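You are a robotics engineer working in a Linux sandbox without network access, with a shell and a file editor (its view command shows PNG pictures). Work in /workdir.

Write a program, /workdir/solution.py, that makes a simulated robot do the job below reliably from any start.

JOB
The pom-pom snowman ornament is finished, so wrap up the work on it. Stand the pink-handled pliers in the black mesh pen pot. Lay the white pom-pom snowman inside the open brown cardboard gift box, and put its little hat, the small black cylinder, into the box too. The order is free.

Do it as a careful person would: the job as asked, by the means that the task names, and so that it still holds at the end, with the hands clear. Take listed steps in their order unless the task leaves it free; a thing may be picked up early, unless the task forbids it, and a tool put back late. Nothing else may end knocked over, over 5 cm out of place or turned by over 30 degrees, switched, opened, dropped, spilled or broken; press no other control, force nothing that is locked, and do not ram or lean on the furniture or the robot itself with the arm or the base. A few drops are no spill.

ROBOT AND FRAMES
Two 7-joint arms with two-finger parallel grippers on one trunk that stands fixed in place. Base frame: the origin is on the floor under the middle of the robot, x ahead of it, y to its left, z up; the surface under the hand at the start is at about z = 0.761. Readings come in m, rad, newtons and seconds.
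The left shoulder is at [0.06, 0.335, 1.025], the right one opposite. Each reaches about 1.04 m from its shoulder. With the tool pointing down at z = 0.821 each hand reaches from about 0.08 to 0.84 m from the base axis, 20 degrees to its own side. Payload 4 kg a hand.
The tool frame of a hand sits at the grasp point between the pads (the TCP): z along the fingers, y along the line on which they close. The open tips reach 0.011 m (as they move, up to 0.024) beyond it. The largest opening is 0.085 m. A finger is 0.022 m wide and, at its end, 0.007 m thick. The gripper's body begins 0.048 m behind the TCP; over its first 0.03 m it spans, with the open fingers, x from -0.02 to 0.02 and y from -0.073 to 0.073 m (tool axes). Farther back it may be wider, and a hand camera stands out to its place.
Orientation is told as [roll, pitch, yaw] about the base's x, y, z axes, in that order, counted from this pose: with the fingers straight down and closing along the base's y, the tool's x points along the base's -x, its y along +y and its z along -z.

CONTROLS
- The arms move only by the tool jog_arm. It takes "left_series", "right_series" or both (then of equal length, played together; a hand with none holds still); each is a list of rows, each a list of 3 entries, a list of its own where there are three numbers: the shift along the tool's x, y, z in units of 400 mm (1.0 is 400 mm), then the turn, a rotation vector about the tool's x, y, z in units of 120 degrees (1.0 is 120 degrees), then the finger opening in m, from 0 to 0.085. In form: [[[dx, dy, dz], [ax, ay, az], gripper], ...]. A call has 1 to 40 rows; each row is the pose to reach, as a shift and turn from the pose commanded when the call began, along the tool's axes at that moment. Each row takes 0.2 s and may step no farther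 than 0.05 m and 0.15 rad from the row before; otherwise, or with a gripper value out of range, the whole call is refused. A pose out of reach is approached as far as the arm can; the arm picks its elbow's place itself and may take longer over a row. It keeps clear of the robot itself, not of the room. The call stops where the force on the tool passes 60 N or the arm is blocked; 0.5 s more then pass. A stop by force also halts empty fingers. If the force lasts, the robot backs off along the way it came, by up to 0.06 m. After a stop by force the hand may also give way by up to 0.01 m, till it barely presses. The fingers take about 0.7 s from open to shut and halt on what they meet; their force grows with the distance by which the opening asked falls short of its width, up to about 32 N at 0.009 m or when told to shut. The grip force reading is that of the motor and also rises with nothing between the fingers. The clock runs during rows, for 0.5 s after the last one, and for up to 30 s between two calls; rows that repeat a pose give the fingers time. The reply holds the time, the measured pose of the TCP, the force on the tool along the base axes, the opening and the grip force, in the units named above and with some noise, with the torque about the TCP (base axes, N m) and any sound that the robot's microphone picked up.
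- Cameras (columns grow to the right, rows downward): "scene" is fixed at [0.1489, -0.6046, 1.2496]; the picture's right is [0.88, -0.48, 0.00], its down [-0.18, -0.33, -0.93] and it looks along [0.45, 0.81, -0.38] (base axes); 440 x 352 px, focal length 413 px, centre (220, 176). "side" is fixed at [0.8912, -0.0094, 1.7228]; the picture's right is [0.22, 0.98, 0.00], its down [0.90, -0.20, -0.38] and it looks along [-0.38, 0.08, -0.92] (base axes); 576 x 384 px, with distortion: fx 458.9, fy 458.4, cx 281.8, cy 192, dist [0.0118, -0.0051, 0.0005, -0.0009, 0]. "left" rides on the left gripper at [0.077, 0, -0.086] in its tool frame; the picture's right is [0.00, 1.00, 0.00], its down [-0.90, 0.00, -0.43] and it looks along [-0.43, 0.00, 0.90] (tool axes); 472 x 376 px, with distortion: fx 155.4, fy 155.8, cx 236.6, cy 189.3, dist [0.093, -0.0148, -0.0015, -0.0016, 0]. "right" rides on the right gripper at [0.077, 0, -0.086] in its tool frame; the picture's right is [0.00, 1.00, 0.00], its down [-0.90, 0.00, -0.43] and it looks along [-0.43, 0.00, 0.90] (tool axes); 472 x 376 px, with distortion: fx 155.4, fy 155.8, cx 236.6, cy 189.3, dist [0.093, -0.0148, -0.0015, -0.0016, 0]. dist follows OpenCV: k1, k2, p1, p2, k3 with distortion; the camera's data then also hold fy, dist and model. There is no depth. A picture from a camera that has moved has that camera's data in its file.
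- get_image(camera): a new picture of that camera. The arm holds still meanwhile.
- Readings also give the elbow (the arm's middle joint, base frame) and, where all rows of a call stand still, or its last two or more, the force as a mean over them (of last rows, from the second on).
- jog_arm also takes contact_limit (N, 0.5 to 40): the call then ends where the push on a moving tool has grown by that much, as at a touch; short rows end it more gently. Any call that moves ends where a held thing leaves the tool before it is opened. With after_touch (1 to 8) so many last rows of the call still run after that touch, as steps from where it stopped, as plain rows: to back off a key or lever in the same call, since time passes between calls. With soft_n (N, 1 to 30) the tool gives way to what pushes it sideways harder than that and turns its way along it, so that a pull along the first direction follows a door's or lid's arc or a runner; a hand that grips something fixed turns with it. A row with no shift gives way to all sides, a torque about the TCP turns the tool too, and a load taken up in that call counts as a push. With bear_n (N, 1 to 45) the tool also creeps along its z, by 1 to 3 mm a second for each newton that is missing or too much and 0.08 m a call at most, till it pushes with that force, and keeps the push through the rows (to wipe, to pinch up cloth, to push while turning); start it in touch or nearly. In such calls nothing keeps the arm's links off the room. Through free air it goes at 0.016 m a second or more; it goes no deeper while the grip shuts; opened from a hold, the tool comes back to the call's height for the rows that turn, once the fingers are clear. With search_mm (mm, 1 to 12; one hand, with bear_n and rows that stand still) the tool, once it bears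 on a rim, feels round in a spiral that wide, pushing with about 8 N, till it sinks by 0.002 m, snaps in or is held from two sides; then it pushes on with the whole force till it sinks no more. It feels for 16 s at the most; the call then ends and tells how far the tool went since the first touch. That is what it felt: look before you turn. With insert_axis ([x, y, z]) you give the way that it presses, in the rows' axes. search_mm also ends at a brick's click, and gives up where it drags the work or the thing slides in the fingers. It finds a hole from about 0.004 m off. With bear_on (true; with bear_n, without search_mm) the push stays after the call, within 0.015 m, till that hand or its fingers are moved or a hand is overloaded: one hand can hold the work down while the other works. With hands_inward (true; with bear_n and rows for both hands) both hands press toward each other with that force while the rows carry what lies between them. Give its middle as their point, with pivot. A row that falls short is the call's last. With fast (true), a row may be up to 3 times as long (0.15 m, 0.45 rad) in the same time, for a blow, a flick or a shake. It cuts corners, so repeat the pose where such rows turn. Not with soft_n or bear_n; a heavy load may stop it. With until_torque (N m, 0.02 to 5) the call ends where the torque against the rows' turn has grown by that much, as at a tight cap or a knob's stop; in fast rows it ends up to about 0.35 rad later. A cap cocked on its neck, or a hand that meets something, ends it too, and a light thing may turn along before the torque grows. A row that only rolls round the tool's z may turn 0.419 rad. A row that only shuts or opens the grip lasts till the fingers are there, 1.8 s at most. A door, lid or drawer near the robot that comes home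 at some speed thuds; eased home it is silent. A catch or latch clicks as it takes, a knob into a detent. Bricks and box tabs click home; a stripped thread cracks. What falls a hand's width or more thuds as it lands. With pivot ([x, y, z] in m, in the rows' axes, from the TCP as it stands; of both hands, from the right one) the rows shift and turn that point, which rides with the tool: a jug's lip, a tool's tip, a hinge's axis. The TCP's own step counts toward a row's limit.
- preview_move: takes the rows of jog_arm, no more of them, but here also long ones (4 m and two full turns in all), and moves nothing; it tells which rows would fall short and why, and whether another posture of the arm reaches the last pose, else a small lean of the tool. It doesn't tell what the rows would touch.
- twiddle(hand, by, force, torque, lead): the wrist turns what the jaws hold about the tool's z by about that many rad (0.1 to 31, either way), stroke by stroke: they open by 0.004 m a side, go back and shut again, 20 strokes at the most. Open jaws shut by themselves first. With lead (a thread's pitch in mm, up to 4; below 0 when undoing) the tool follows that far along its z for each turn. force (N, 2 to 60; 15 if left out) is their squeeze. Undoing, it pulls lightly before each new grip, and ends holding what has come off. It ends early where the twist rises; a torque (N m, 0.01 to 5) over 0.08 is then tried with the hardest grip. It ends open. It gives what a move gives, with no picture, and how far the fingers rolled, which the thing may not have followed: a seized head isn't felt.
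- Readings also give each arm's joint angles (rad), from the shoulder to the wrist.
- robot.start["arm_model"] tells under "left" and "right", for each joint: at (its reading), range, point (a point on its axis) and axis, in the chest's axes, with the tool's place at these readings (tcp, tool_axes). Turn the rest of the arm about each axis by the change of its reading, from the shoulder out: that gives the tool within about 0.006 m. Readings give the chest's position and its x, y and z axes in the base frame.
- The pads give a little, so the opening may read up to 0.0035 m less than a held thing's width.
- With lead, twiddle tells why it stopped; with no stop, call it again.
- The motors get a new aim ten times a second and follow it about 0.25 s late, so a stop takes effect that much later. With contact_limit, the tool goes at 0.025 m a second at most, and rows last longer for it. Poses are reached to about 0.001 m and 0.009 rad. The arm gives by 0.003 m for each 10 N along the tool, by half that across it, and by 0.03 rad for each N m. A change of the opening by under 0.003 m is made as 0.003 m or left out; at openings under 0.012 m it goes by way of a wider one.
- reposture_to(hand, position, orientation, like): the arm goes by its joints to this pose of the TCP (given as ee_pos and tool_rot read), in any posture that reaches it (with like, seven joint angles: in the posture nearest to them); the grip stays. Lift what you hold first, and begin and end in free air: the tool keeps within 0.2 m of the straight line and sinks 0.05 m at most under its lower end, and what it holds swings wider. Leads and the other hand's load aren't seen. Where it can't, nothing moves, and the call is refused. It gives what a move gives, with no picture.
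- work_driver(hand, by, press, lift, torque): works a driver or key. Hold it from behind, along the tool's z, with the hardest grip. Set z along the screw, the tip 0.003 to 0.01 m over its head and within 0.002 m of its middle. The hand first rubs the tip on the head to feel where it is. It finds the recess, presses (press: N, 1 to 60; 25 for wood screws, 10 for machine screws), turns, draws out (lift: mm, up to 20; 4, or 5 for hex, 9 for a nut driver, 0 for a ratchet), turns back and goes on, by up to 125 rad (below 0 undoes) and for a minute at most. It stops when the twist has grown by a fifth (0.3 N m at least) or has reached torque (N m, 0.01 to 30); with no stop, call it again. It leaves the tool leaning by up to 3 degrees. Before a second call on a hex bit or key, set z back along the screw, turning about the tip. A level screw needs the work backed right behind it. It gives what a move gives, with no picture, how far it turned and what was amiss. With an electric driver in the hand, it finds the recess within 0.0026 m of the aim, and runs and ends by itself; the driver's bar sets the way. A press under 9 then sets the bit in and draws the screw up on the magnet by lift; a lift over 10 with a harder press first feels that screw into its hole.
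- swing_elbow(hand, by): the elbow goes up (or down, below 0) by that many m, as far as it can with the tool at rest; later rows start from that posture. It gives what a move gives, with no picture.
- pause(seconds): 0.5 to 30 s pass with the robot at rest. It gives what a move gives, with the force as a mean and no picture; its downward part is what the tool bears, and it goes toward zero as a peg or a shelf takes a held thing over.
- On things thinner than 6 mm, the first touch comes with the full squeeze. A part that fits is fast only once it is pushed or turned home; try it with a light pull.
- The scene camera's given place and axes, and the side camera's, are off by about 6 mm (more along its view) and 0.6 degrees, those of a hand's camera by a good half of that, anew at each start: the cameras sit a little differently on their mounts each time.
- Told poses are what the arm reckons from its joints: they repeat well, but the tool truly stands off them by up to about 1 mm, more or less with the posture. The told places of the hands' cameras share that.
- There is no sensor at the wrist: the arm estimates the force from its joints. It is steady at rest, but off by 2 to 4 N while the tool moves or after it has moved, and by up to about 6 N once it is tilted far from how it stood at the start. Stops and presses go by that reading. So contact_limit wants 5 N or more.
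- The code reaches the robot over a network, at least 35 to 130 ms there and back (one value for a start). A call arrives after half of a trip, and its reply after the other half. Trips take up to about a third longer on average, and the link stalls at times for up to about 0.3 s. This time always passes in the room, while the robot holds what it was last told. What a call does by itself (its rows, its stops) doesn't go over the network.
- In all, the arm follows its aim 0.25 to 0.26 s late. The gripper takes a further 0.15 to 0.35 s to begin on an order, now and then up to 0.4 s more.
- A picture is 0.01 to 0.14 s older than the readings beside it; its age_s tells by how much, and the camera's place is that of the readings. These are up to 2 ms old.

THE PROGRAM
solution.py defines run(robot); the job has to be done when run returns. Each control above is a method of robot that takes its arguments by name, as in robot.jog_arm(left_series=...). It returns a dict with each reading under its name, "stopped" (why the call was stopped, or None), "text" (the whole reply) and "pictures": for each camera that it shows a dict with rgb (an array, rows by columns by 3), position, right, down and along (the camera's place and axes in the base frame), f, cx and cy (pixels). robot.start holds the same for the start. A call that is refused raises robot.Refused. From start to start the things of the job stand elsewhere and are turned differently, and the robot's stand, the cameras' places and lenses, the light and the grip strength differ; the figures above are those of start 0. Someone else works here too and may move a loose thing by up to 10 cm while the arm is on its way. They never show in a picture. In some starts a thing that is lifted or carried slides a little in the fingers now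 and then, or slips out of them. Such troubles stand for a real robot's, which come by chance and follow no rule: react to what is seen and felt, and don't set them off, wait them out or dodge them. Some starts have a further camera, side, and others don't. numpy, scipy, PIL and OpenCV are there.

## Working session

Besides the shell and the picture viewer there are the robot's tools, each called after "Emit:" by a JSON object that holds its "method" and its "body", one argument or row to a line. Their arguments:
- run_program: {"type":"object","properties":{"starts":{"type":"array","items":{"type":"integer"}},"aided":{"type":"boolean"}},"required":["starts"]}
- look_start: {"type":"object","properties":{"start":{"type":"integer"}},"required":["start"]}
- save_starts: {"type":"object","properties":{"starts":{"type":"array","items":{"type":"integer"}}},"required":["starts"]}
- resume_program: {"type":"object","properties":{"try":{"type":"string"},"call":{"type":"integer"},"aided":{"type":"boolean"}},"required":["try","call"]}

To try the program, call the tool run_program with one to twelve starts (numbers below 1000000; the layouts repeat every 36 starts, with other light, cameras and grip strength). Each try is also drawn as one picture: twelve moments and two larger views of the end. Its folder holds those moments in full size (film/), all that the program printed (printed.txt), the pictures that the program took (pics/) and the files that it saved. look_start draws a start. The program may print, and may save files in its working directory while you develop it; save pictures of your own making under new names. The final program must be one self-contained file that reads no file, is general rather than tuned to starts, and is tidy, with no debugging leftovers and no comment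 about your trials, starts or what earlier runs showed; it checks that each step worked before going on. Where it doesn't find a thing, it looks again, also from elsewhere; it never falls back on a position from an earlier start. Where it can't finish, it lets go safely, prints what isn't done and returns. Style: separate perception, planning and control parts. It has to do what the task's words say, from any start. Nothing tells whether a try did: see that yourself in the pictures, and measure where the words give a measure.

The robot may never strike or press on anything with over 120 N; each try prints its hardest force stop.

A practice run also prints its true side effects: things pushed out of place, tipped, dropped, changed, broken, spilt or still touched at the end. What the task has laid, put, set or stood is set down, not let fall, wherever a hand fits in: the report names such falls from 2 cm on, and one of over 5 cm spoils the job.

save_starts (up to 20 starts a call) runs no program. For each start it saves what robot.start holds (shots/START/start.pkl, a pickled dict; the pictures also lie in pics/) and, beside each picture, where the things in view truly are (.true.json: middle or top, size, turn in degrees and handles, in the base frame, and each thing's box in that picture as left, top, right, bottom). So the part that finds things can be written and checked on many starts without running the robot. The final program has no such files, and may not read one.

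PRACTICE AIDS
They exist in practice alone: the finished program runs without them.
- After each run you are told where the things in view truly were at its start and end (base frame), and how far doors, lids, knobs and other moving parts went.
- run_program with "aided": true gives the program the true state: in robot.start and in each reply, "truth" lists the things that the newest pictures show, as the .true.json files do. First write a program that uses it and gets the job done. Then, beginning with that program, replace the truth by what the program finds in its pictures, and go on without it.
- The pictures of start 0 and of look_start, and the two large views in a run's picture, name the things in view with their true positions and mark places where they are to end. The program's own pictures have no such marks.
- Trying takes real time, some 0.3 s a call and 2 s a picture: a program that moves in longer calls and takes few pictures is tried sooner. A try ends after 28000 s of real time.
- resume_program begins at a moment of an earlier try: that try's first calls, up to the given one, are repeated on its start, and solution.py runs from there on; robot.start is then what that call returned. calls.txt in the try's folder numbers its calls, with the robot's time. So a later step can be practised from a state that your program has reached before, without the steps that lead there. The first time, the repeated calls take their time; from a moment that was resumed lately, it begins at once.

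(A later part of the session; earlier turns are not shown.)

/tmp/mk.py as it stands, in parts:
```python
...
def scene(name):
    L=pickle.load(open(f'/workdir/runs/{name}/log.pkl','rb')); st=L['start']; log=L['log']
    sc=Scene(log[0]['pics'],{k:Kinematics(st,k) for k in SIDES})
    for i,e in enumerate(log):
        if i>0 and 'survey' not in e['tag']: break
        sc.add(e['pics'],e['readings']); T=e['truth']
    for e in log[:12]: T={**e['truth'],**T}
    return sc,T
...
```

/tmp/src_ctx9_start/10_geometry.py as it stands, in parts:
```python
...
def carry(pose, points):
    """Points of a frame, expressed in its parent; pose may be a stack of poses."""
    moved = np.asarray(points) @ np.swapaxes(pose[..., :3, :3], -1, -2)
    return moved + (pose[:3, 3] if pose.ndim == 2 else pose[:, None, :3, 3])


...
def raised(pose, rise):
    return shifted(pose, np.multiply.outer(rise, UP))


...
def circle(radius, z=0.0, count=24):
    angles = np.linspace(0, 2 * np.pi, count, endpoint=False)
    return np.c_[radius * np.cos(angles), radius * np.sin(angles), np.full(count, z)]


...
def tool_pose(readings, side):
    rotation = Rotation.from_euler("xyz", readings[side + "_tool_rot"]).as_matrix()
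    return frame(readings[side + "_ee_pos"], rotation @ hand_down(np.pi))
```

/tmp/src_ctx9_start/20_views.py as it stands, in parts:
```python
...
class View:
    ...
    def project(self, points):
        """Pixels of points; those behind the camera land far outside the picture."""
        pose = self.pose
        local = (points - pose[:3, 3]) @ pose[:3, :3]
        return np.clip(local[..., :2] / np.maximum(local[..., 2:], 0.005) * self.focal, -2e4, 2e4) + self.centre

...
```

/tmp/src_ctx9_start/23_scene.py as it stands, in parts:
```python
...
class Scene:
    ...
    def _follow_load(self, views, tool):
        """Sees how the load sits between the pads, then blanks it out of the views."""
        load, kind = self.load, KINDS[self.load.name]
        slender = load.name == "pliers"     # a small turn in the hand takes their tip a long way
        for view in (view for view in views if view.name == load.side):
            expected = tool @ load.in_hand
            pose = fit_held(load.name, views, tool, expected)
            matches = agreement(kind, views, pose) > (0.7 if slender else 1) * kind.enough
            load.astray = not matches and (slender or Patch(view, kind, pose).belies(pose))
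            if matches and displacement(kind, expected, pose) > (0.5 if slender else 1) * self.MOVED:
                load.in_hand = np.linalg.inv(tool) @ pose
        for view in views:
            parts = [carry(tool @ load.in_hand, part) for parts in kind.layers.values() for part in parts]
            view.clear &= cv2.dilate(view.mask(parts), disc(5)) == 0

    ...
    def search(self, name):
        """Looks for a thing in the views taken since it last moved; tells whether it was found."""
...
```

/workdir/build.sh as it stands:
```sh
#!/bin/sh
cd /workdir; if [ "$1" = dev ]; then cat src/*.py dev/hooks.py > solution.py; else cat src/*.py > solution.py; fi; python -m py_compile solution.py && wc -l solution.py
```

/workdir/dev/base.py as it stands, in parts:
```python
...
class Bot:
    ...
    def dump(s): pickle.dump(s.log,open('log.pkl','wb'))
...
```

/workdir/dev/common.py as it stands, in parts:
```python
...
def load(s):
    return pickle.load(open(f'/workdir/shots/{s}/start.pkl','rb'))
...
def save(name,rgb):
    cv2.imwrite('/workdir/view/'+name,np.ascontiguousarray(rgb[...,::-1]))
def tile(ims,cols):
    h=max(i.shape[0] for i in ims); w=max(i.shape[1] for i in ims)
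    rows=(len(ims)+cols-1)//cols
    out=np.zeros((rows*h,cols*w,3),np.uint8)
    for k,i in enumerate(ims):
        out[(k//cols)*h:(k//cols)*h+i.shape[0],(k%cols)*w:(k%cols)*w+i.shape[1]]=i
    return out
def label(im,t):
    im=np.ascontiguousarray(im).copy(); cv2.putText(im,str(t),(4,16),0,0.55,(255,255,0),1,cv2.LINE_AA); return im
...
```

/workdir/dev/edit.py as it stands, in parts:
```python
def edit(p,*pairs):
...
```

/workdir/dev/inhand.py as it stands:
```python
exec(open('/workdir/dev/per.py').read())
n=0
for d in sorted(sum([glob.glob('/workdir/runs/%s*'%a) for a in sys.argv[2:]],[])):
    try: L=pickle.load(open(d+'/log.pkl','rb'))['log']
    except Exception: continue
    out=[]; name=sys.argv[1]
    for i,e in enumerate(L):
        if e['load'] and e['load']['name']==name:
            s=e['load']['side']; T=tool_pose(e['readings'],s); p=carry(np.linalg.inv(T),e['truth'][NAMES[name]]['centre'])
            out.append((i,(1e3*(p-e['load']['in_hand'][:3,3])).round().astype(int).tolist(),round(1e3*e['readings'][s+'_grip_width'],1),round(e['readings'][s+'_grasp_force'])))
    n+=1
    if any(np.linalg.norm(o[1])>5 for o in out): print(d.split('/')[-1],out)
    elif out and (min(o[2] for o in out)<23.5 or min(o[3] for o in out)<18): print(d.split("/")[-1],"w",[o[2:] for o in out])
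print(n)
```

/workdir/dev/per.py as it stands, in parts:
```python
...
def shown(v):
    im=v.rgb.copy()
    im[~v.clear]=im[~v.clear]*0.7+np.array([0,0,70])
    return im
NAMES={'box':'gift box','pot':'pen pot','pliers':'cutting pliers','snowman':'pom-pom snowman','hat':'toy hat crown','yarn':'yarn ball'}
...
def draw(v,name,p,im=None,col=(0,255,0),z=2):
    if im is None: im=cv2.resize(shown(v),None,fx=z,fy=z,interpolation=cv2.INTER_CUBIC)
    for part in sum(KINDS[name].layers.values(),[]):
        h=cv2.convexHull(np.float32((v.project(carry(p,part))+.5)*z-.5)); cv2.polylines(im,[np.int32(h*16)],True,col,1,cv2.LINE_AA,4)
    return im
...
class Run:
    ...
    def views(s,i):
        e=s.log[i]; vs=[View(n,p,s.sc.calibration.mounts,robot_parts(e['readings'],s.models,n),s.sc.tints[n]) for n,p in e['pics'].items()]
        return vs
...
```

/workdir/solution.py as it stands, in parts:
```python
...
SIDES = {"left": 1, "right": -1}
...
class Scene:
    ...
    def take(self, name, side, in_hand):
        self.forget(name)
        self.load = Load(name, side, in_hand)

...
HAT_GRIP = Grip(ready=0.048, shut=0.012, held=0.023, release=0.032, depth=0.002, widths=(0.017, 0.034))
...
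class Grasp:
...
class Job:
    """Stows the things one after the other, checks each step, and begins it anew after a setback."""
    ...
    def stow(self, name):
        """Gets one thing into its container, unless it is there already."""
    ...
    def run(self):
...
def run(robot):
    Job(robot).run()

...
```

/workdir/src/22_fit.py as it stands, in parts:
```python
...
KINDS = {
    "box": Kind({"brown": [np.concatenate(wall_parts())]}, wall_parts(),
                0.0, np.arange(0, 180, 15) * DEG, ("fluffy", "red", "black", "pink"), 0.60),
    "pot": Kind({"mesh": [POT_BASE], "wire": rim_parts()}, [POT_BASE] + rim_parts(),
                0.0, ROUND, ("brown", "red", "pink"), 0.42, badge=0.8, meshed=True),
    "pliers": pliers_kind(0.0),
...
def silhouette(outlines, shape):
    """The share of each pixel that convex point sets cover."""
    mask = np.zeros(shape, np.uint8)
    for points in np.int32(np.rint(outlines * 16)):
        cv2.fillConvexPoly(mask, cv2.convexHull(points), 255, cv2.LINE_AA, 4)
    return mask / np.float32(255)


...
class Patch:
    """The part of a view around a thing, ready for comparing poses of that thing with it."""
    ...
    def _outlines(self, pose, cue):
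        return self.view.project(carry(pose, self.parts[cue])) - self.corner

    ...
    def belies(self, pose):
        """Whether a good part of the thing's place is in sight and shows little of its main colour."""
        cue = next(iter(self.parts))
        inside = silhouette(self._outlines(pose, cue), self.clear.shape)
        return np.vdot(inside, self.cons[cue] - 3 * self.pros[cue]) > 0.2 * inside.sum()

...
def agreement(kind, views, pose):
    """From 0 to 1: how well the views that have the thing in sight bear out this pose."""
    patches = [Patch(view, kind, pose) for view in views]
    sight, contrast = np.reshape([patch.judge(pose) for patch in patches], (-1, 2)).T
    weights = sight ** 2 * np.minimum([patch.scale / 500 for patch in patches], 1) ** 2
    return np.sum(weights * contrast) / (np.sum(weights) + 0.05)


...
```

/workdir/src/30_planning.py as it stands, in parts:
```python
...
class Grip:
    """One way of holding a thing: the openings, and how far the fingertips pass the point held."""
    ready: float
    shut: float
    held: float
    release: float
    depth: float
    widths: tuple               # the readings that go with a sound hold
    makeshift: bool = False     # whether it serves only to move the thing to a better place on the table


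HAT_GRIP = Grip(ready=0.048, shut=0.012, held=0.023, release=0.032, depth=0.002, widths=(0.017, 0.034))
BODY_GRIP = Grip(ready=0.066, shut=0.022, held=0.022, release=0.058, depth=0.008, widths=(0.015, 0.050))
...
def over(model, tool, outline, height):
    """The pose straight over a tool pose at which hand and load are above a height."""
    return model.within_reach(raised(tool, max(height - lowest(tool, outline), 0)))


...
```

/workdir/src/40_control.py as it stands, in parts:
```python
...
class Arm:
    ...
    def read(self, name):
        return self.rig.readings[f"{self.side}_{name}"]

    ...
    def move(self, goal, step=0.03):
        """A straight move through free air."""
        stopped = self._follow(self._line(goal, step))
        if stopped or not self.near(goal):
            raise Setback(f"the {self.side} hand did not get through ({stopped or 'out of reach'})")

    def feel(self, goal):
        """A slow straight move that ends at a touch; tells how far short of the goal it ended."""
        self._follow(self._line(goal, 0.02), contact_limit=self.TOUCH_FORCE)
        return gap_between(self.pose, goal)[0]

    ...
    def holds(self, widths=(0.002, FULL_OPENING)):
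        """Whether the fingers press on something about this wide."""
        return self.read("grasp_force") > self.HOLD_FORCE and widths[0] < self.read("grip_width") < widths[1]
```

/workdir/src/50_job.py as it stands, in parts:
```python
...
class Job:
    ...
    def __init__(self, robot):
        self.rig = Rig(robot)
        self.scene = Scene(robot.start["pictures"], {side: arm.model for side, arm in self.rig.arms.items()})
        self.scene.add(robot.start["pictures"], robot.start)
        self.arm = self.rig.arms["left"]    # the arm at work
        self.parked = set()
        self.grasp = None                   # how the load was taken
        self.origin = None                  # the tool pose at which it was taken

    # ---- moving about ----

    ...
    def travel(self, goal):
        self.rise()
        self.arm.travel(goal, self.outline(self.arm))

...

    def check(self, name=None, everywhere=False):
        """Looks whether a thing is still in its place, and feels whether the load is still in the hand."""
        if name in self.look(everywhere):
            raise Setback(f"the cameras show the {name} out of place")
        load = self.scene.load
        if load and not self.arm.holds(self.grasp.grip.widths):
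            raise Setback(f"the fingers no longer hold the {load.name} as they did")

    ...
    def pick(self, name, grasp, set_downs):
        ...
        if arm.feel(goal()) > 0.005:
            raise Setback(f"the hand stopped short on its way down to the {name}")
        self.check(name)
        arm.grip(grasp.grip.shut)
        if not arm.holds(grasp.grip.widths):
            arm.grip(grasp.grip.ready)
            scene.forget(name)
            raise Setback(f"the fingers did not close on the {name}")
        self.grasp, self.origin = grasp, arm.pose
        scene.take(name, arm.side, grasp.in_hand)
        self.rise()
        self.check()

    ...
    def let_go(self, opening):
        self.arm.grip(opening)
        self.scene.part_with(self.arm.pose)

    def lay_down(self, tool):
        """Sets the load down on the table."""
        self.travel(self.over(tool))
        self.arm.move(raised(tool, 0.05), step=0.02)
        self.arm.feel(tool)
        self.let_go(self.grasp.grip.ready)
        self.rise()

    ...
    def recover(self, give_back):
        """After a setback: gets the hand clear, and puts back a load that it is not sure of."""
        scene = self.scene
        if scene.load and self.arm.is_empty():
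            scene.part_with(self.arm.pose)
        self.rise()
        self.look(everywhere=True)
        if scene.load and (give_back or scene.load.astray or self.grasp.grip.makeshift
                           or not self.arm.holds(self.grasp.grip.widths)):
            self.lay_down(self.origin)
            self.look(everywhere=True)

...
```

```bash
cd /workdir && python dev/inhand.py hat 036 018 011 2>&1 | cut -c1-700; grep -n "pick\|place\|look" runs/036_start262/calls.log | sed -n 1,45p | cut -c1-210
```

```text
011_start18 [(14, [-3, 0, 1], 25.0, 28), (20, [6, 0, -22], 24.0, 28), (21, [6, 0, -21], 24.0, 29), (22, [7, 0, -23], 24.0, 29), (23, [7, 0, -22], 24.0, 29), (24, [7, 0, -22], 24.0, 29), (25, [7, 0, -22], 24.0, 28)]
011_start33 [(9, [3, 0, -7], 24.3, 37), (10, [4, 0, -7], 24.3, 37), (11, [4, -1, -7], 24.3, 37), (12, [4, 0, -8], 24.3, 36), (13, [4, -1, -7], 24.3, 37), (14, [4, -1, -8], 24.3, 36)]
018_start109 [(9, [2, 0, -40], 23.1, 38), (10, [17, 0, -22], 23.1, 38), (11, [17, 1, -20], 23.1, 38), (12, [17, 1, -21], 23.1, 37), (13, [17, 1, -21], 23.1, 39), (14, [18, 1, -21], 23.1, 38)]
036_start262 [(14, [0, 0, -44], 21.6, 18), (15, [-8, 1, -49], 21.6, 13), (16, [-8, -1, -47], 21.6, 12), (17, [-8, 0, -48], 21.6, 12), (18, [-8, 0, -48], 21.6, 12), (19, [-9, 0, -48], 21.6, 12)]
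29
1:   look 0 ['scene', 'right', 'left', 'side'] 
6:   look 1 ['left'] 
8:   look 2 ['left', 'scene', 'side'] 
11:   look 3 ['right'] 
13:   look 4 ['right', 'scene', 'side'] 
20:45 pick r 11  [566, 72, 950] [0, 16, -90] q [0.4, 0.8, -0.4, 1.0, 0.0, 1.2, 0.9] F [1, 1, 2] w 0.0483 0.1  
21:   look 5 ['right'] 
23:48 pick r 2  [565, 72, 904] [0, 16, -90] q [0.4, 0.8, -0.4, 1.1, 0.1, 1.0, 0.9] F [1, 2, 1] w 0.0483 0.0  
24:   look 6 ['right'] 
25:50 pick r 3  [568, 71, 853] [0, 16, -90] q [0.4, 0.9, -0.4, 1.2, 0.1, 0.9, 0.9] F [2, 0, 0] w 0.0481 0.1  
26:   look 7 ['right'] 
27:52 pick r 1  [566, 72, 848] [0, 16, -90] q [0.4, 0.9, -0.4, 1.2, 0.1, 0.9, 0.9] F [1, 0, 0] w 0.0481 0.0  
28:54 pick r 3 G [568, 72, 794] [0, 16, -90] q [0.4, 1.0, -0.4, 1.2, 0.1, 0.8, 1.0] F [0, 3, 2] w 0.0481 0.0  
29:   look 8 ['right'] 
33:   look 9 ['right', 'scene', 'side'] 
36:65 pick r 14  [521, -3, 950] [0, 16, -180] q [0.9, 0.5, 0.2, 1.5, 0.1, 0.9, -0.7] F [2, 1, -1] w 0.0483 0.0  
37:   look 10 ['right'] 
39:68 pick r 2  [521, -4, 904] [0, 16, 180] q [0.9, 0.6, 0.2, 1.6, 0.1, 0.8, -0.7] F [0, 1, 0] w 0.0483 0.1  
40:   look 11 ['right'] 
41:70 pick r 3  [521, -4, 853] [0, 16, -180] q [0.8, 0.7, 0.2, 1.6, 0.1, 0.6, -0.7] F [1, 1, 0] w 0.0483 0.0  
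42:   look 12 ['right'] 
43:72 pick r 1  [521, -3, 848] [0, 16, 180] q [0.9, 0.7, 0.2, 1.6, 0.1, 0.6, -0.7] F [0, 1, 1] w 0.0481 0.0  
44:75 pick r 3 G [521, -5, 793] [0, 16, 180] q [0.9, 0.8, 0.2, 1.7, 0.1, 0.5, -0.8] F [2, 1, 0] w 0.0483 0.0  
45:   look 13 ['right'] 
46:76 pick r 1  [522, -5, 794] [0, 16, 180] q [0.9, 0.8, 0.2, 1.7, 0.1, 0.5, -0.8] F [1, 0, 0] w 0.0244 24.7  
47:78 pick/rise r 6  [522, -4, 913] [0, 16, 180] q [0.9, 0.6, 0.2, 1.5, 0.1, 0.8, -0.7] F [0, 2, 0] w 0.0216 18.4  
48:   look 14 ['right'] load hat seen True merit -0.23 slid 0 d[0, 0, 0] [0, 0, 0]
49:82 place r 7  [758, -56, 933] [-8, 16, -160] q [0.3, 1.0, -0.1, 0.6, -0.1, 1.2, 0.1] F [0, 2, 0] w 0.0216 13.0  
50:   look 15 ['right', 'scene', 'side'] load hat seen True merit 0.42 slid 0 d[0, 0, 0] [0, 0, 0]
51:84 place r 1  [758, -57, 916] [-7, 16, -160] q [0.3, 1.0, -0.0, 0.7, -0.1, 1.2, 0.1] F [0, 1, -1] w 0.0216 12.4  
52:   look 16 ['right'] load hat seen True merit 0.46 slid 0 d[0, 0, 0] [0, 0, 0]
53:86 place r 5  [758, -56, 876] [-7, 16, -160] q [0.3, 1.0, -0.1, 0.8, -0.1, 1.1, 0.1] F [2, 2, 1] w 0.0216 12.1  
54:   look 17 ['right'] load hat seen True merit 0.49 slid 0 d[0, 0, 0] [0, 0, 0]
55:87 place r 1  [759, -57, 874] [-7, 16, -160] q [0.3, 1.0, -0.1, 0.8, -0.1, 1.1, 0.1] F [2, 1, 2] w 0.0216 12.5  
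56:89 place r 2 G [758, -56, 840] [-7, 16, -160] q [0.3, 1.1, -0.1, 0.8, -0.1, 1.0, 0.1] F [1, 1, 2] w 0.0216 12.3  
57:   look 18 ['right'] load hat seen True merit 0.54 slid 0 d[0, 0, 0] [0, 0, 0]
58:92 place r 3 G [758, -56, 799] [-7, 16, -160] q [0.3, 1.1, -0.1, 0.9, -0.1, 0.9, 0.1] F [1, 1, 2] w 0.0216 12.5  
59:   look 19 ['right'] load hat seen True merit 0.41 slid 0 d[0, 0, 0] [0, 0, 0]
60:93 place/let_go r 1  [758, -56, 800] [-7, 16, -160] q [0.3, 1.1, -0.1, 0.9, -0.1, 0.9, 0.1] F [1, 1, 1] w 0.0319 0.1  
61:96 place r 11  [758, -56, 840] [-7, 16, -160] q [0.3, 1.1, -0.1, 0.8, -0.1, 1.0, 0.1] F [2, 0, 0] w 0.0319 0.0  
62:98 place/rise r 4  [758, -57, 909] [-7, 16, -160] q [0.3, 1.0, -0.1, 0.7, -0.1, 1.1, 0.1] F [1, 1, -1] w 0.0319 0.0  
63:   look 20 ['right', 'scene', 'side'] 
66:108 pick r 17  [625, -110, 946] [0, -8, -49] q [0.3, 0.8, -0.3, 1.1, 0.4, 1.3, 1.7] F [0, 1, 0] w 0.0659 0.1  
67:   look 21 ['right'] 
69:114 pick r 2  [623, -109, 899] [0, -8, -50] q [0.3, 0.8, -0.3, 1.1, 0.4, 1.2, 1.6] F [-1, -1, 1] w 0.0659 0.1  
```

```bash
cd /workdir && cat > /tmp/deep.py <<'E'
exec(open('/workdir/dev/per.py').read())
ims=[]
for name,idx in (('036_start262',(13,14,15,18)),('018_start109',(8,9,10,13)),('036_start261',(None,))):
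    R=Run(name)
    if idx[0] is None:
        k=[i for i,e in enumerate(R.log) if e['load'] and e['load']['name']=='hat']; idx=(k[0]-1,k[0],k[1],k[-2])
    for i in idx:
        e=R.log[i]; side=(e['load'] or R.log[i+1]['load'])['side']
        v=[v for v in R.views(i) if v.name==side][0]
        T=tool_pose(e['readings'],side)
        im=cv2.resize(shown(v),None,fx=2,fy=2,interpolation=cv2.INTER_CUBIC)
        if e['load']: im=draw(v,'hat',T@e['load']['in_hand'],im)
        c=np.array(e['truth'][NAMES['hat']]['centre']); p=(v.project(c)+.5)*2
        cv2.circle(im,tuple(np.int32(p)),3,(255,0,0),-1)
        ims.append(label(im[330:752,270:680].copy(),f'{name} {i}'))
save('a.png',tile(ims,4))
E
python /tmp/deep.py
```

```text
(no output)
```

View /workdir/view/a.png

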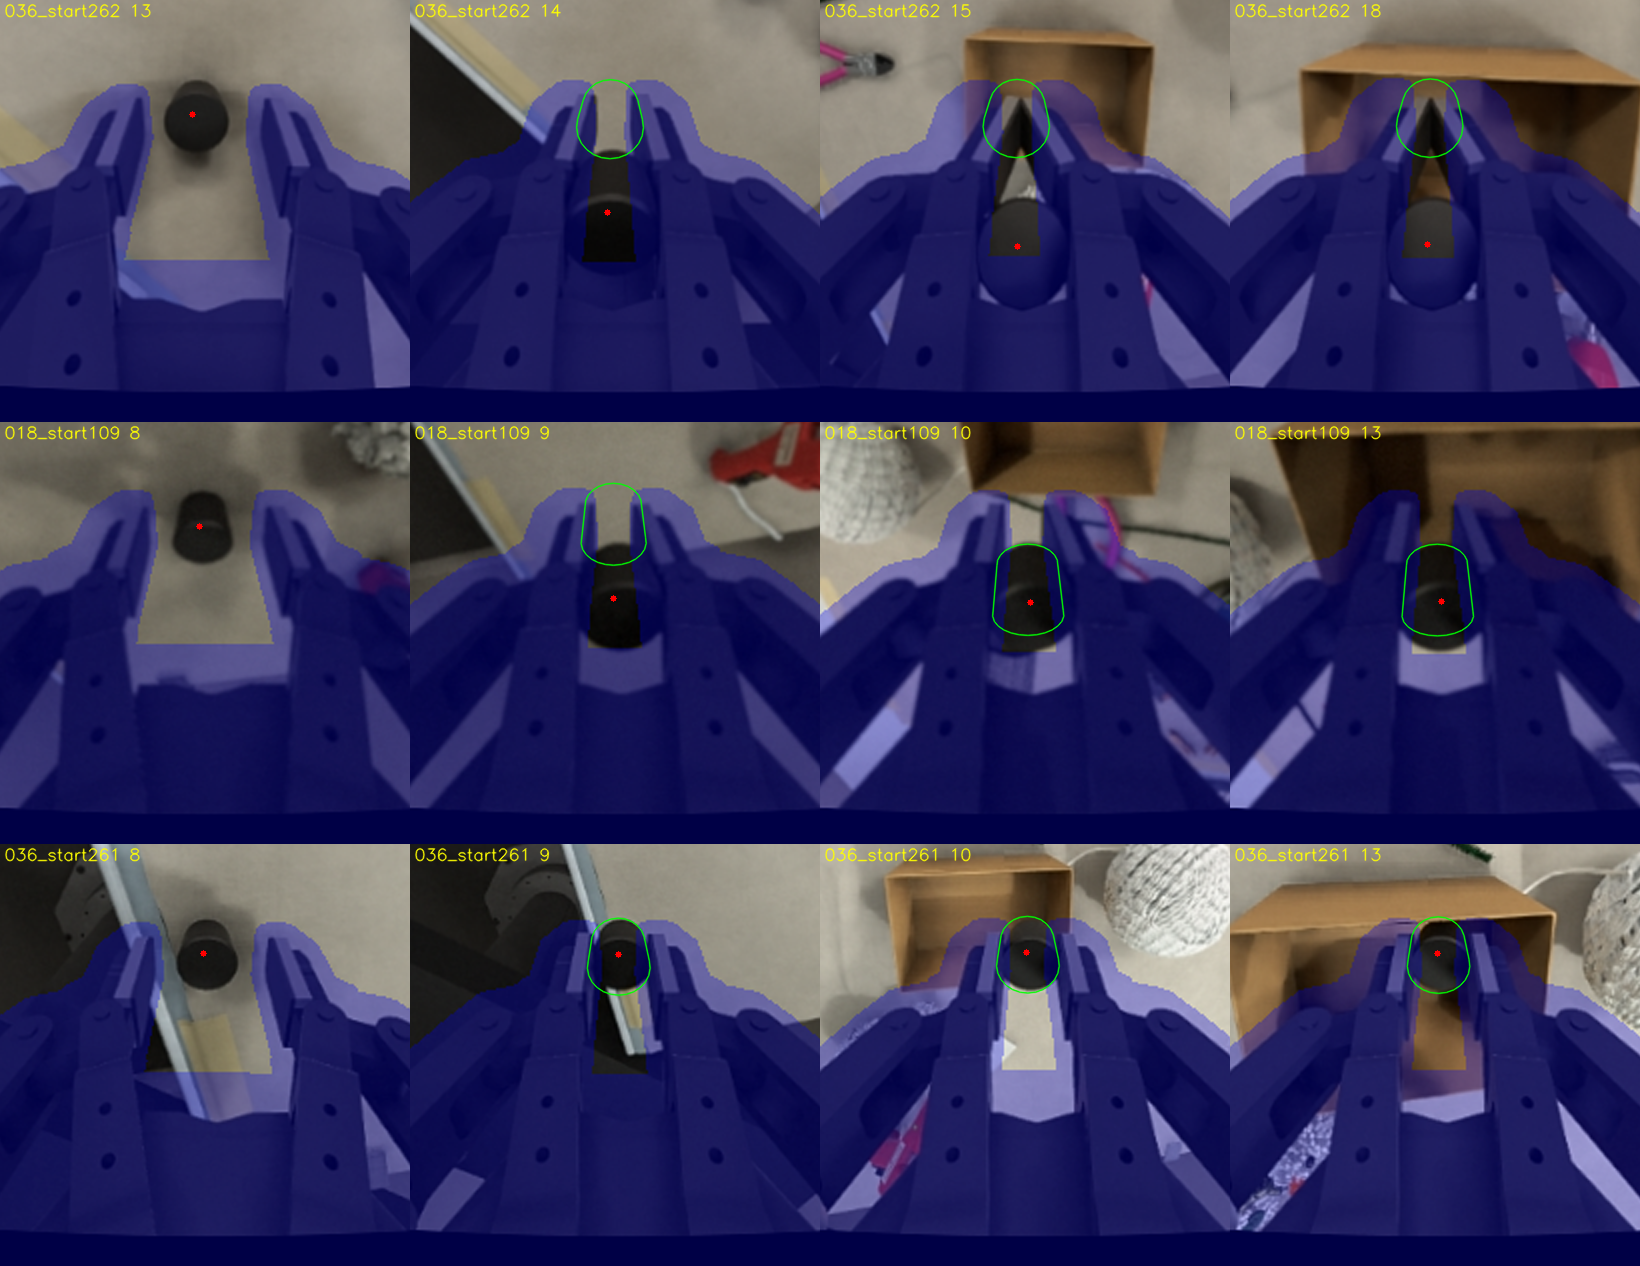

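```bash
cd /workdir && cat > /tmp/hs.py <<'E'
exec(open('/workdir/dev/per.py').read())
import re
rows=[]
for d in sorted(glob.glob('/workdir/runs/0[1-3]*')):
    try: R=Run(d.split('/')[-1],calibrate=5)
    except Exception as ex: continue
    L=R.log
    # width at grasp from calls.log
    lines=open(d+'/calls.log').read().split('\n'); wg={}; last=None
    for k,l in enumerate(lines):
        m=re.search(r' w ([\d.]+) ([\d.]+)',l)
        if m and re.match(r'\d+ pick [lr] 1 ',l): last=float(m.group(1))
        m=re.match(r'   look (\d+)',l)
        if m: wg[int(m.group(1))]=last
    for i,e in enumerate(L):
        if e['load'] and e['load']['name']=='hat' and e['load']['side'] in e['pics'] and 'toy hat crown' in e['truth']:
            s=e['load']['side']; T=tool_pose(e['readings'],s); P=T@e['load']['in_hand']
            off=carry(np.linalg.inv(T),e['truth'][NAMES['hat']]['centre'])-e['load']['in_hand'][:3,3]
            v=[v for v in R.views(i) if v.name==s][0]; k=KINDS['hat']; pa=Patch(v,k,P)
            ins=silhouette(pa._outlines(P,'black'),pa.clear.shape)
            rows.append((R.name,i,off*1e3,agreement(k,[v],P),pa.belies(P),np.vdot(ins,pa.cons['black'])/ins.sum(),np.vdot(ins,pa.pros['black'])/ins.sum(),1e3*(wg.get(i) or 0),1e3*e['readings'][s+'_grip_width'],e['readings'][s+'_grasp_force']))
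pickle.dump(rows,open('/tmp/hs.pkl','wb'))
print(len(rows))
for r in rows:
    if r[9]>0.8 and (np.linalg.norm(r[2])>9 or r[3]<0.35 or r[4] or abs(r[7]-r[8])>0.8): print(r[0],r[1],r[2].round(),'merit %.2f'%r[3],r[4],'cons %.2f pros %.2f'%r[5:7],'w %.1f %.1f F %.0f'%r[7:])
E
timeout 570 python /tmp/hs.py 2>&1 | tail -80
```

```text
877
011_start1 14 [ 1.  0. -0.] merit 0.31 False cons 0.01 pros 0.13 w 24.4 24.4 F 43
011_start18 20 [  6.  -0. -22.] merit 0.76 False cons 0.10 pros 0.62 w 24.0 24.0 F 28
011_start18 21 [  6.   0. -21.] merit 0.73 False cons 0.00 pros 0.59 w 24.0 24.0 F 29
011_start18 22 [  7.   0. -23.] merit 0.73 False cons 0.00 pros 0.59 w 24.0 24.0 F 29
011_start18 23 [  7.  -0. -22.] merit 0.73 False cons 0.00 pros 0.59 w 24.0 24.0 F 29
011_start18 24 [  7.   0. -22.] merit 0.68 False cons 0.00 pros 0.55 w 24.0 24.0 F 29
011_start18 25 [  7.  -0. -22.] merit 0.46 False cons 0.00 pros 0.21 w 24.0 24.0 F 28
014_start2 19 [0. 0. 0.] merit 0.32 False cons 0.00 pros 0.14 w 24.8 24.8 F 35
014_start3 10 [ 1. -1.  0.] merit 0.19 False cons 0.00 pros 0.65 w 24.5 24.5 F 40
014_start3 11 [ 1. -0.  0.] merit 0.29 False cons 0.01 pros 0.65 w 24.5 24.5 F 39
014_start4 21 [-0. -1. -3.] merit 0.22 False cons 0.00 pros 0.10 w 24.9 24.3 F 33
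015_start16 17 [ 3. -1.  0.] merit 0.16 False cons 0.02 pros 0.08 w 24.8 24.8 F 21
015_start17 9 [  5.   0. 125.] merit -0.00 True cons 0.38 pros 0.00 w 24.4 17.2 F 2
015_start17 10 [  5.   0. 125.] merit 0.00 True cons 0.38 pros 0.00 w 24.4 17.2 F 2
015_start21 12 [-3.  1.  0.] merit 0.32 False cons 0.02 pros 0.13 w 24.8 24.8 F 35
015_start9 14 [-2. -2.  0.] merit 0.26 False cons 0.05 pros 0.15 w 24.8 24.8 F 21
016_start24 9 [ 4. -0. -0.] merit 0.00 False cons 0.00 pros 0.66 w 24.9 24.9 F 36
016_start24 14 [ 4. -1. -1.] merit 0.00 False cons 0.00 pros 0.00 w 24.9 24.9 F 36
016_start30 19 [0. 0. 0.] merit 0.01 False cons 0.00 pros 0.01 w 24.8 24.8 F 42
016_start9 14 [-1. -1. -0.] merit 0.28 False cons 0.06 pros 0.15 w 24.8 24.8 F 20
018_start109 9 [  2.  -0. -40.] merit -0.08 False cons 0.45 pros 0.15 w 24.4 23.1 F 38
018_start109 10 [ 17.   0. -22.] merit 0.53 False cons 0.01 pros 0.64 w 24.4 23.1 F 38
018_start109 11 [ 17.   1. -20.] merit 0.51 False cons 0.01 pros 0.65 w 24.4 23.1 F 38
018_start109 12 [ 17.   1. -21.] merit 0.57 False cons 0.00 pros 0.64 w 24.4 23.1 F 37
018_start109 13 [ 17.   1. -21.] merit 0.66 False cons 0.00 pros 0.63 w 24.4 23.1 F 39
018_start109 14 [ 18.   1. -21.] merit 0.21 False cons 0.00 pros 0.65 w 24.4 23.1 F 38
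018_start142 9 [-1. -0.  1.] merit 0.26 False cons 0.00 pros 0.65 w 24.5 24.5 F 27
019_start111 16 [-8. -0.  1.] merit 0.01 False cons 0.00 pros 0.57 w 22.4 22.4 F 19
019_start111 17 [-8. -0.  1.] merit 0.31 False cons 0.00 pros 0.57 w 22.4 22.4 F 19
020_start124 12 [-0.  0. -0.] merit 0.33 False cons 0.00 pros 0.15 w 25.0 25.0 F 22
021_start131 19 [ 0.  1. -0.] merit 0.00 False cons 0.00 pros 0.00 w 24.4 24.4 F 31
021_start168 9 [-0.  0.  1.] merit 0.00 False cons 0.00 pros 0.66 w 24.8 24.8 F 32
021_start171 17 [ 3.  0. -0.] merit 0.32 False cons 0.01 pros 0.15 w 24.8 24.8 F 42
023_start180 14 [ 1. -0. -3.] merit 0.30 False cons 0.01 pros 0.13 w 24.4 24.4 F 42
023_start183 16 [ 2. -1.  0.] merit 0.13 False cons 0.00 pros 0.66 w 24.8 24.8 F 43
023_start183 17 [ 2. -0. -0.] merit 0.32 False cons 0.00 pros 0.66 w 24.8 24.8 F 43
023_start186 30 [ 6.  1. -2.] merit 0.01 False cons 0.06 pros 0.01 w 22.0 22.0 F 21
029_start194 13 [-12.   0.  -8.] merit 0.42 False cons 0.13 pros 0.17 w 24.4 24.4 F 35
029_start194 14 [-11.   1.  -8.] merit 0.00 False cons 0.00 pros 0.00 w 24.4 24.4 F 35
029_start198 19 [-2. -0.  4.] merit 0.12 False cons 0.00 pros 0.07 w 22.0 22.0 F 29
029_start201 12 [ 0. -0.  1.] merit 0.24 False cons 0.01 pros 0.11 w 24.8 24.8 F 31
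030_start202 12 [ 3. -0. -0.] merit 0.25 False cons 0.00 pros 0.62 w 24.4 24.4 F 22
030_start206 16 [-2. -0. -4.] merit 0.26 False cons 0.00 pros 0.10 w 24.3 24.3 F 30
030_start211 14 [-0.  0.  1.] merit 0.28 False cons 0.00 pros 0.12 w 24.9 24.9 F 33
032_start193 12 [ 3. -1. -1.] merit 0.02 False cons 0.00 pros 0.02 w 24.9 24.4 F 26
032_start214 9 [2. 0. 0.] merit 0.18 False cons 0.00 pros 0.64 w 24.5 24.5 F 25
032_start214 14 [2. 0. 0.] merit 0.11 False cons 0.01 pros 0.07 w 24.5 24.5 F 25
032_start219 10 [ 1.  1. -1.] merit 0.26 False cons 0.00 pros 0.65 w 24.4 24.4 F 39
032_start219 11 [ 1.  0. -1.] merit 0.31 False cons 0.00 pros 0.65 w 24.4 24.4 F 38
035_start253 16 [-3. -1.  3.] merit 0.53 False cons 0.13 pros 0.42 w 30.5 22.3 F 26
035_start253 17 [-3.  1.  4.] merit 0.37 False cons 0.19 pros 0.36 w 30.5 22.3 F 26
035_start253 18 [-3.  0.  4.] merit 0.66 False cons 0.11 pros 0.32 w 30.5 22.1 F 26
035_start253 19 [-2.  0.  4.] merit 0.77 False cons 0.00 pros 0.37 w 30.5 22.1 F 26
035_start253 20 [-3.  1.  5.] merit 0.63 False cons 0.01 pros 0.26 w 30.5 22.1 F 26
035_start259 20 [-1. -0. -0.] merit 0.08 False cons 0.00 pros 0.05 w 30.4 30.4 F 38
036_start260 14 [ 1. -0.  0.] merit 0.16 False cons 0.01 pros 0.08 w 24.8 24.4 F 23
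036_start262 14 [  0.  -0. -44.] merit -0.25 True cons 0.51 pros 0.04 w 24.4 21.6 F 18
036_start262 15 [ -8.   1. -49.] merit 0.43 False cons 0.11 pros 0.29 w 24.4 21.6 F 13
036_start262 16 [ -8.  -1. -47.] merit 0.47 False cons 0.10 pros 0.29 w 24.4 21.6 F 12
036_start262 17 [ -8.  -0. -48.] merit 0.50 False cons 0.10 pros 0.29 w 24.4 21.6 F 12
036_start262 18 [ -8.  -0. -48.] merit 0.54 False cons 0.09 pros 0.31 w 24.4 21.6 F 12
036_start262 19 [ -9.  -0. -48.] merit 0.42 False cons 0.01 pros 0.19 w 24.4 21.6 F 12
036_start266 14 [ 0. -1. -0.] merit 0.13 False cons 0.00 pros 0.07 w 24.7 24.7 F 35
```

```bash
cd /workdir && cat > /tmp/e.py <<'E'
import sys; sys.path.insert(0,'/workdir/dev')
from edit import edit
edit('src/23_scene.py',
 ("(slender or Patch(view, kind, pose).belies(pose))","(slender or Patch(view, kind, expected).belies(expected))"))
edit('src/30_planning.py',
 ("""    makeshift: bool = False     # whether""","""    drift: float = np.inf       # a change of the reading from which on the thing has shifted badly
    makeshift: bool = False     # whether"""),
 ("depth=0.002, widths=(0.017, 0.034))","depth=0.002, widths=(0.017, 0.034), drift=0.001)"))
edit('src/50_job.py',
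 ("""        self.origin = None                  # the tool pose at which it was taken
""","""        self.origin = None                  # the tool pose at which it was taken
        self.width = None                   # what the fingers read when they took it
"""),
 ("""    def check(self, name=None, everywhere=False):""","""    def has_sound_hold(self):
        grip = self.grasp.grip
        return self.arm.holds(grip.widths) and abs(self.arm.read("grip_width") - self.width) < grip.drift

    def check(self, name=None, everywhere=False):"""),
 ("if load and not self.arm.holds(self.grasp.grip.widths):","if load and not self.has_sound_hold():"),
 ("self.grasp, self.origin = grasp, arm.pose","self.grasp, self.origin, self.width = grasp, arm.pose, arm.read(\"grip_width\")"),
 ("""        self.travel(self.over(tool))
        self.arm.move(raised(tool, 0.05), step=0.02)
        self.arm.feel(tool)
        self.let_go(self.grasp.grip.ready)
""","""        grip = self.grasp.grip
        self.travel(self.over(tool))
        self.arm.move(raised(tool, 0.05), step=0.02)
        self.arm.feel(tool)
        self.arm.grip(min(grip.release, grip.ready))    # what has crept up the fingers slides down between them
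        self.let_go(grip.ready)
"""),
 ("""        if scene.load and (give_back or scene.load.astray or self.grasp.grip.makeshift
                           or not self.arm.holds(self.grasp.grip.widths)):""","""        if scene.load and (give_back or scene.load.astray or self.grasp.grip.makeshift or not self.has_sound_hold()):"""))
E
python /tmp/e.py && ./build.sh dev && awk 'length>120{print FILENAME": "FNR": "length}' src/*.py
```

```text
2008 solution.py
```

Emit:
{"method": "run_program", "body": {
  "starts": [262,109],
  "aided": true
}}

```text
start 262: the program ran to its end; ended at 196 s after 133 calls; force stops 0; side effects: none; picture: runs/037_start262/film.png
truly, at the start (base frame, m): cutting pliers middle [0.674, 0.15, 0.766], turned -66.0 degrees; pen pot middle [0.995, 0.014, 0.81], turned -38.0 degrees; pom-pom snowman middle [0.642, -0.115, 0.784]; gift box top [0.746, -0.069, 0.765], turned -69.0 degrees; toy hat crown middle [0.566, 0.079, 0.772], turned -132.0 degrees; gift box middle [0.746, -0.069, 0.796], turned -69.0 degrees; glue gun middle [0.6, -0.187, 0.81], turned 3.0 degrees; glue gun trigger middle [0.585, -0.188, 0.791], turned to -0.0 degrees (shut 0.0, open 16.0); drip tile middle [0.678, -0.195, 0.763], turned -87.0 degrees
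truly, at the end (base frame, m): cutting pliers middle [0.995, -0.005, 0.843], turned 53.0 degrees; pen pot middle [0.995, 0.014, 0.81], turned -38.0 degrees; pom-pom snowman middle [0.747, -0.069, 0.79]; toy hat crown middle [0.775, -0.077, 0.776], turned -171.0 degrees; gift box middle [0.746, -0.069, 0.796], turned -69.0 degrees
truly, parts that move: glue gun trigger turns from 0 (shut) to 16 (open) degrees: -0 at the start, -0 to -0 on the way, -0 at the end; pliers handle turns from 0 (shut) to 38 (open) degrees: 0 at the start, 0 to 0 on the way, 0 at the end; grey second winding arch turns from 0 (shut) to 120 (open) degrees: 0 at the start, 0 to 0 on the way, 0 at the end; wire stand turns from 0 (shut) to 100 (open) degrees: -0 at the start, -0 to -0 on the way, -0 at the end; heat switch slides from 0 (shut) to 5 (open) mm: -0 at the start, -0 to -0 on the way, -0 at the end; grey first winding arch turns from 0 (shut) to 120 (open) degrees: -0 at the start, -0 to -0 on the way, -0 at the end; brown second winding arch turns from 0 (shut) to 120 (open) degrees: -0 at the start, -0 to -0 on the way, -0 at the end; brown first winding arch turns from 0 (shut) to 120 (open) degrees: 0 at the start, 0 to 0 on the way, 0 at the end
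Setback with the hat: the right hand did not get through (stopped in row 7 (right hand): the held thing left the tool; the commanded pose is now the measured one).
Done: the hat into the box.
Done: the snowman into the box.
Done: the pliers into the pot.
t 196 looks 44 cpu 47 mem 229

start 109: the program ran to its end; ended at 181 s after 137 calls; force stops 0; side effects: none; picture: runs/037_start109/film.png
truly, at the start (base frame, m): cutting pliers middle [0.709, 0.069, 0.772], turned 104.0 degrees; pen pot middle [0.827, 0.229, 0.81], turned -123.0 degrees; pom-pom snowman middle [0.685, -0.178, 0.784]; gift box top [0.747, -0.073, 0.765], turned 179.0 degrees; toy hat crown middle [0.587, -0.232, 0.772], turned 117.0 degrees; gift box middle [0.747, -0.073, 0.796], turned 179.0 degrees; checked ribbon middle [0.557, 0.147, 0.766], its own corners [[0.548, 0.173, 0.763], [0.525, 0.095, 0.761], [0.526, 0.095, 0.77], [0.548, 0.173, 0.772]], 36% lying open; ribbon spool middle [0.564, 0.15, 0.767], turned -24.0 degrees; grey second winding arch middle [0.613, 0.237, 0.769], turned to 0.0 degrees (shut 0.0, open 120.0); pom-pom maker middle [0.619, 0.25, 0.771], turned -15.0 degrees; pipe cleaner middle [0.629, 0.155, 0.764]; grey first winding arch middle [0.624, 0.262, 0.769], turned to -0.0 degrees (shut 0.0, open 120.0); brown second winding arch middle [0.626, 0.293, 0.769], turned to -0.0 degrees (shut 0.0, open 120.0); pom-pom maker middle [0.642, 0.297, 0.771], turned -70.0 degrees; brown first winding arch middle [0.658, 0.3, 0.769], turned to 0.0 degrees (shut 0.0, open 120.0)
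truly, at the end (base frame, m): cutting pliers middle [0.843, 0.215, 0.843], turned 169.0 degrees; pen pot middle [0.827, 0.229, 0.81], turned -123.0 degrees; pom-pom snowman middle [0.756, -0.079, 0.788]; gift box top [0.747, -0.081, 0.765], turned -177.0 degrees; toy hat crown middle [0.772, -0.053, 0.776], turned -42.0 degrees; gift box middle [0.747, -0.081, 0.796], turned -177.0 degrees
truly, parts that move: grey second winding arch turns from 0 (shut) to 120 (open) degrees: 0 at the start, 0 to 0 on the way, 0 at the end; grey first winding arch turns from 0 (shut) to 120 (open) degrees: -0 at the start, -0 to -0 on the way, -0 at the end; brown second winding arch turns from 0 (shut) to 120 (open) degrees: -0 at the start, -0 to -0 on the way, -0 at the end; brown first winding arch turns from 0 (shut) to 120 (open) degrees: 0 at the start, 0 to 0 on the way, 0 at the end; pliers handle turns from 0 (shut) to 38 (open) degrees: 0.2 at the start, -0 to 1.9 on the way, 1.9 at the end; wire stand turns from 0 (shut) to 100 (open) degrees: -0 at the start, -0 to -0 on the way, -0 at the end; heat switch slides from 0 (shut) to 5 (open) mm: -0 at the start, -0 to -0 on the way, -0 at the end; glue gun trigger turns from 0 (shut) to 16 (open) degrees: -0 at the start, -0 to -0 on the way, -0 at the end
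Setback with the pliers: the hand's camera does not show the pliers between the fingers.
Setback with the pliers: the left hand did not get through (stopped in row 1 (left hand): the held thing left the tool; the commanded pose is now the measured one).
Done: the hat into the box.
Done: the snowman into the box.
Done: the pliers into the pot.
t 181 looks 45 cpu 41 mem 233
```

```bash
cd /workdir && cat dev/resume.py; grep -n "" runs/036_start262/calls.txt | sed -n 34,48p | cut -c1-150
```

```text
# usage: resume.py TRY name...   builds a dev solution that resumes a try and stows only the named things
import sys,pickle,subprocess,numpy as np
subprocess.run(['/workdir/build.sh','dev'])
st=pickle.load(open(f'/workdir/runs/{sys.argv[1]}/log.pkl','rb'))
def plain(o): return {k:plain(v) for k,v in o.items()} if isinstance(o,dict) else np.asarray(o).tolist()
open('/workdir/solution.py','a').write(f'''
_MODEL={plain(st['start']['arm_model'])!r}
_run2=run
def run(robot):
    s=robot.start; s.update(robot.pause(seconds=0.5)); s['arm_model']=_MODEL
    s['pictures']={{c:robot.get_image(camera=c)['pictures'][c] for c in {list(st['log'][0]['pics'])!r}}}
    _stow=Job.stow; Job.stow=lambda self,name: _stow(self,name) if name in {sys.argv[2:]!r} else False
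    _run2(robot)
''')
34:34 70.4 s get_image
35:35 71.6 s jog_arm
36:36 74.6 s jog_arm
37:37 74.7 s get_image
38:38 76.4 s jog_arm
39:39 78.3 s jog_arm
40:40 78.5 s get_image
41:41 81.5 s jog_arm
42:42 81.6 s get_image
43:43 81.8 s get_image
44:44 81.9 s get_image
45:45 84.0 s jog_arm
46:46 84.1 s get_image
47:47 86.0 s jog_arm
48:48 86.1 s get_image
```

```bash
cd /workdir && cat > dev/resume_held.py <<'E'
# usage: resume_held.py TRY look width   builds a dev solution that resumes a try with the hat in the hand
import sys,pickle,subprocess,numpy as np
exec(open('/workdir/dev/per.py').read())
subprocess.run(['/workdir/build.sh','dev'])
st=pickle.load(open(f'/workdir/runs/{sys.argv[1]}/log.pkl','rb')); i=int(sys.argv[2]); e=st['log'][i]; side=e['load']['side']
def plain(o): return {k:plain(v) for k,v in o.items()} if isinstance(o,dict) else np.asarray(o).tolist()
open('/workdir/solution.py','a').write(f'''
_MODEL={plain(st['start']['arm_model'])!r}
def _run(robot):
    s=robot.start; s.update(robot.pause(seconds=0.5)); s['arm_model']=_MODEL
    s['pictures']={{c:robot.get_image(camera=c)['pictures'][c] for c in {list(st['log'][0]['pics'])!r}}}
    job=Job(robot); job.arm=job.rig.arms[{side!r}]; job.arm.opening=HAT_GRIP.shut; job.parked={{x for x in SIDES if x!={side!r}}}
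    job.scene.poses={{k:np.array(v) for k,v in {plain(e['poses'])!r}.items()}}
    in_hand=np.array({plain(e['load']['in_hand'])!r})
    job.grasp=Grasp({side!r},HAT_GRIP,in_hand); job.origin=np.array({plain(tool_pose(st['log'][i-1]['readings'],side))!r}); job.width={sys.argv[3]}
    job.scene.take('hat',{side!r},in_hand)
    _place=Job.place
    def place(self):
        Job.place=_place; self.check(); _place(self)
    Job.place=place
    job.stow('hat')
''')
E
python dev/resume_held.py 036_start262 14 0.0244
```

```text
2008 solution.py
```

Emit:
{"method": "resume_program", "body": {
  "try": "036_start262",
  "call": 39,
  "aided": true
}}

```text
start 262: the program ran to its end; ended at 138 s after 50 calls; force stops 0; side effects: none; picture: runs/038_start262/film.png
truly, at the start (base frame, m): cutting pliers middle [0.674, 0.15, 0.766], turned -66.0 degrees; pen pot middle [0.995, 0.014, 0.81], turned -38.0 degrees; pom-pom snowman middle [0.642, -0.115, 0.784]; gift box top [0.746, -0.069, 0.765], turned -69.0 degrees; toy hat crown middle [0.566, 0.079, 0.772], turned -132.0 degrees; gift box middle [0.746, -0.069, 0.796], turned -69.0 degrees; glue gun middle [0.6, -0.187, 0.81], turned 3.0 degrees; glue gun trigger middle [0.585, -0.188, 0.791], turned to -0.0 degrees (shut 0.0, open 16.0); drip tile middle [0.678, -0.195, 0.763], turned -87.0 degrees
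truly, at the end (base frame, m): cutting pliers middle [0.674, 0.15, 0.766], turned -66.0 degrees; pen pot middle [0.995, 0.014, 0.81], turned -38.0 degrees; pom-pom snowman middle [0.642, -0.115, 0.784]; gift box top [0.746, -0.069, 0.765], turned -69.0 degrees; toy hat crown middle [0.768, -0.072, 0.776], turned -36.0 degrees; gift box middle [0.746, -0.069, 0.796], turned -69.0 degrees; yarn end middle [0.892, -0.117, 0.776]; pipe cleaner middle [0.797, 0.053, 0.763]; drip tile middle [0.678, -0.195, 0.763], turned -87.0 degrees; yarn ball middle [0.914, -0.177, 0.806], turned -115.0 degrees; glue gun middle [0.6, -0.187, 0.81], turned 3.0 degrees; glue gun trigger middle [0.585, -0.188, 0.791], turned to -0.0 degrees (shut 0.0, open 16.0); pliers handle middle [0.655, 0.14, 0.766], turned to 0.0 degrees (shut 0.0, open 38.0); pipe cleaner middle [0.837, 0.16, 0.763]; ribbon spool middle [0.788, 0.202, 0.767], turned -69.0 degrees; checked ribbon middle [0.78, 0.205, 0.766], its own corners [[0.793, 0.23, 0.763], [0.721, 0.191, 0.761], [0.722, 0.191, 0.77], [0.793, 0.23, 0.772]], 36% lying open
truly, parts that move: glue gun trigger turns from 0 (shut) to 16 (open) degrees: -0 at the start, -0 to -0 on the way, -0 at the end; pliers handle turns from 0 (shut) to 38 (open) degrees: 0 at the start, 0 to 0 on the way, 0 at the end; grey second winding arch turns from 0 (shut) to 120 (open) degrees: 0 at the start, 0 to 0 on the way, 0 at the end; heat switch slides from 0 (shut) to 5 (open) mm: -0 at the start, -0 to -0 on the way, -0 at the end; wire stand turns from 0 (shut) to 100 (open) degrees: -0 at the start, -0 to -0 on the way, -0 at the end
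Setback with the hat: the fingers no longer hold the hat as they did.
t 138 looks 15 cpu 9 mem 229
```

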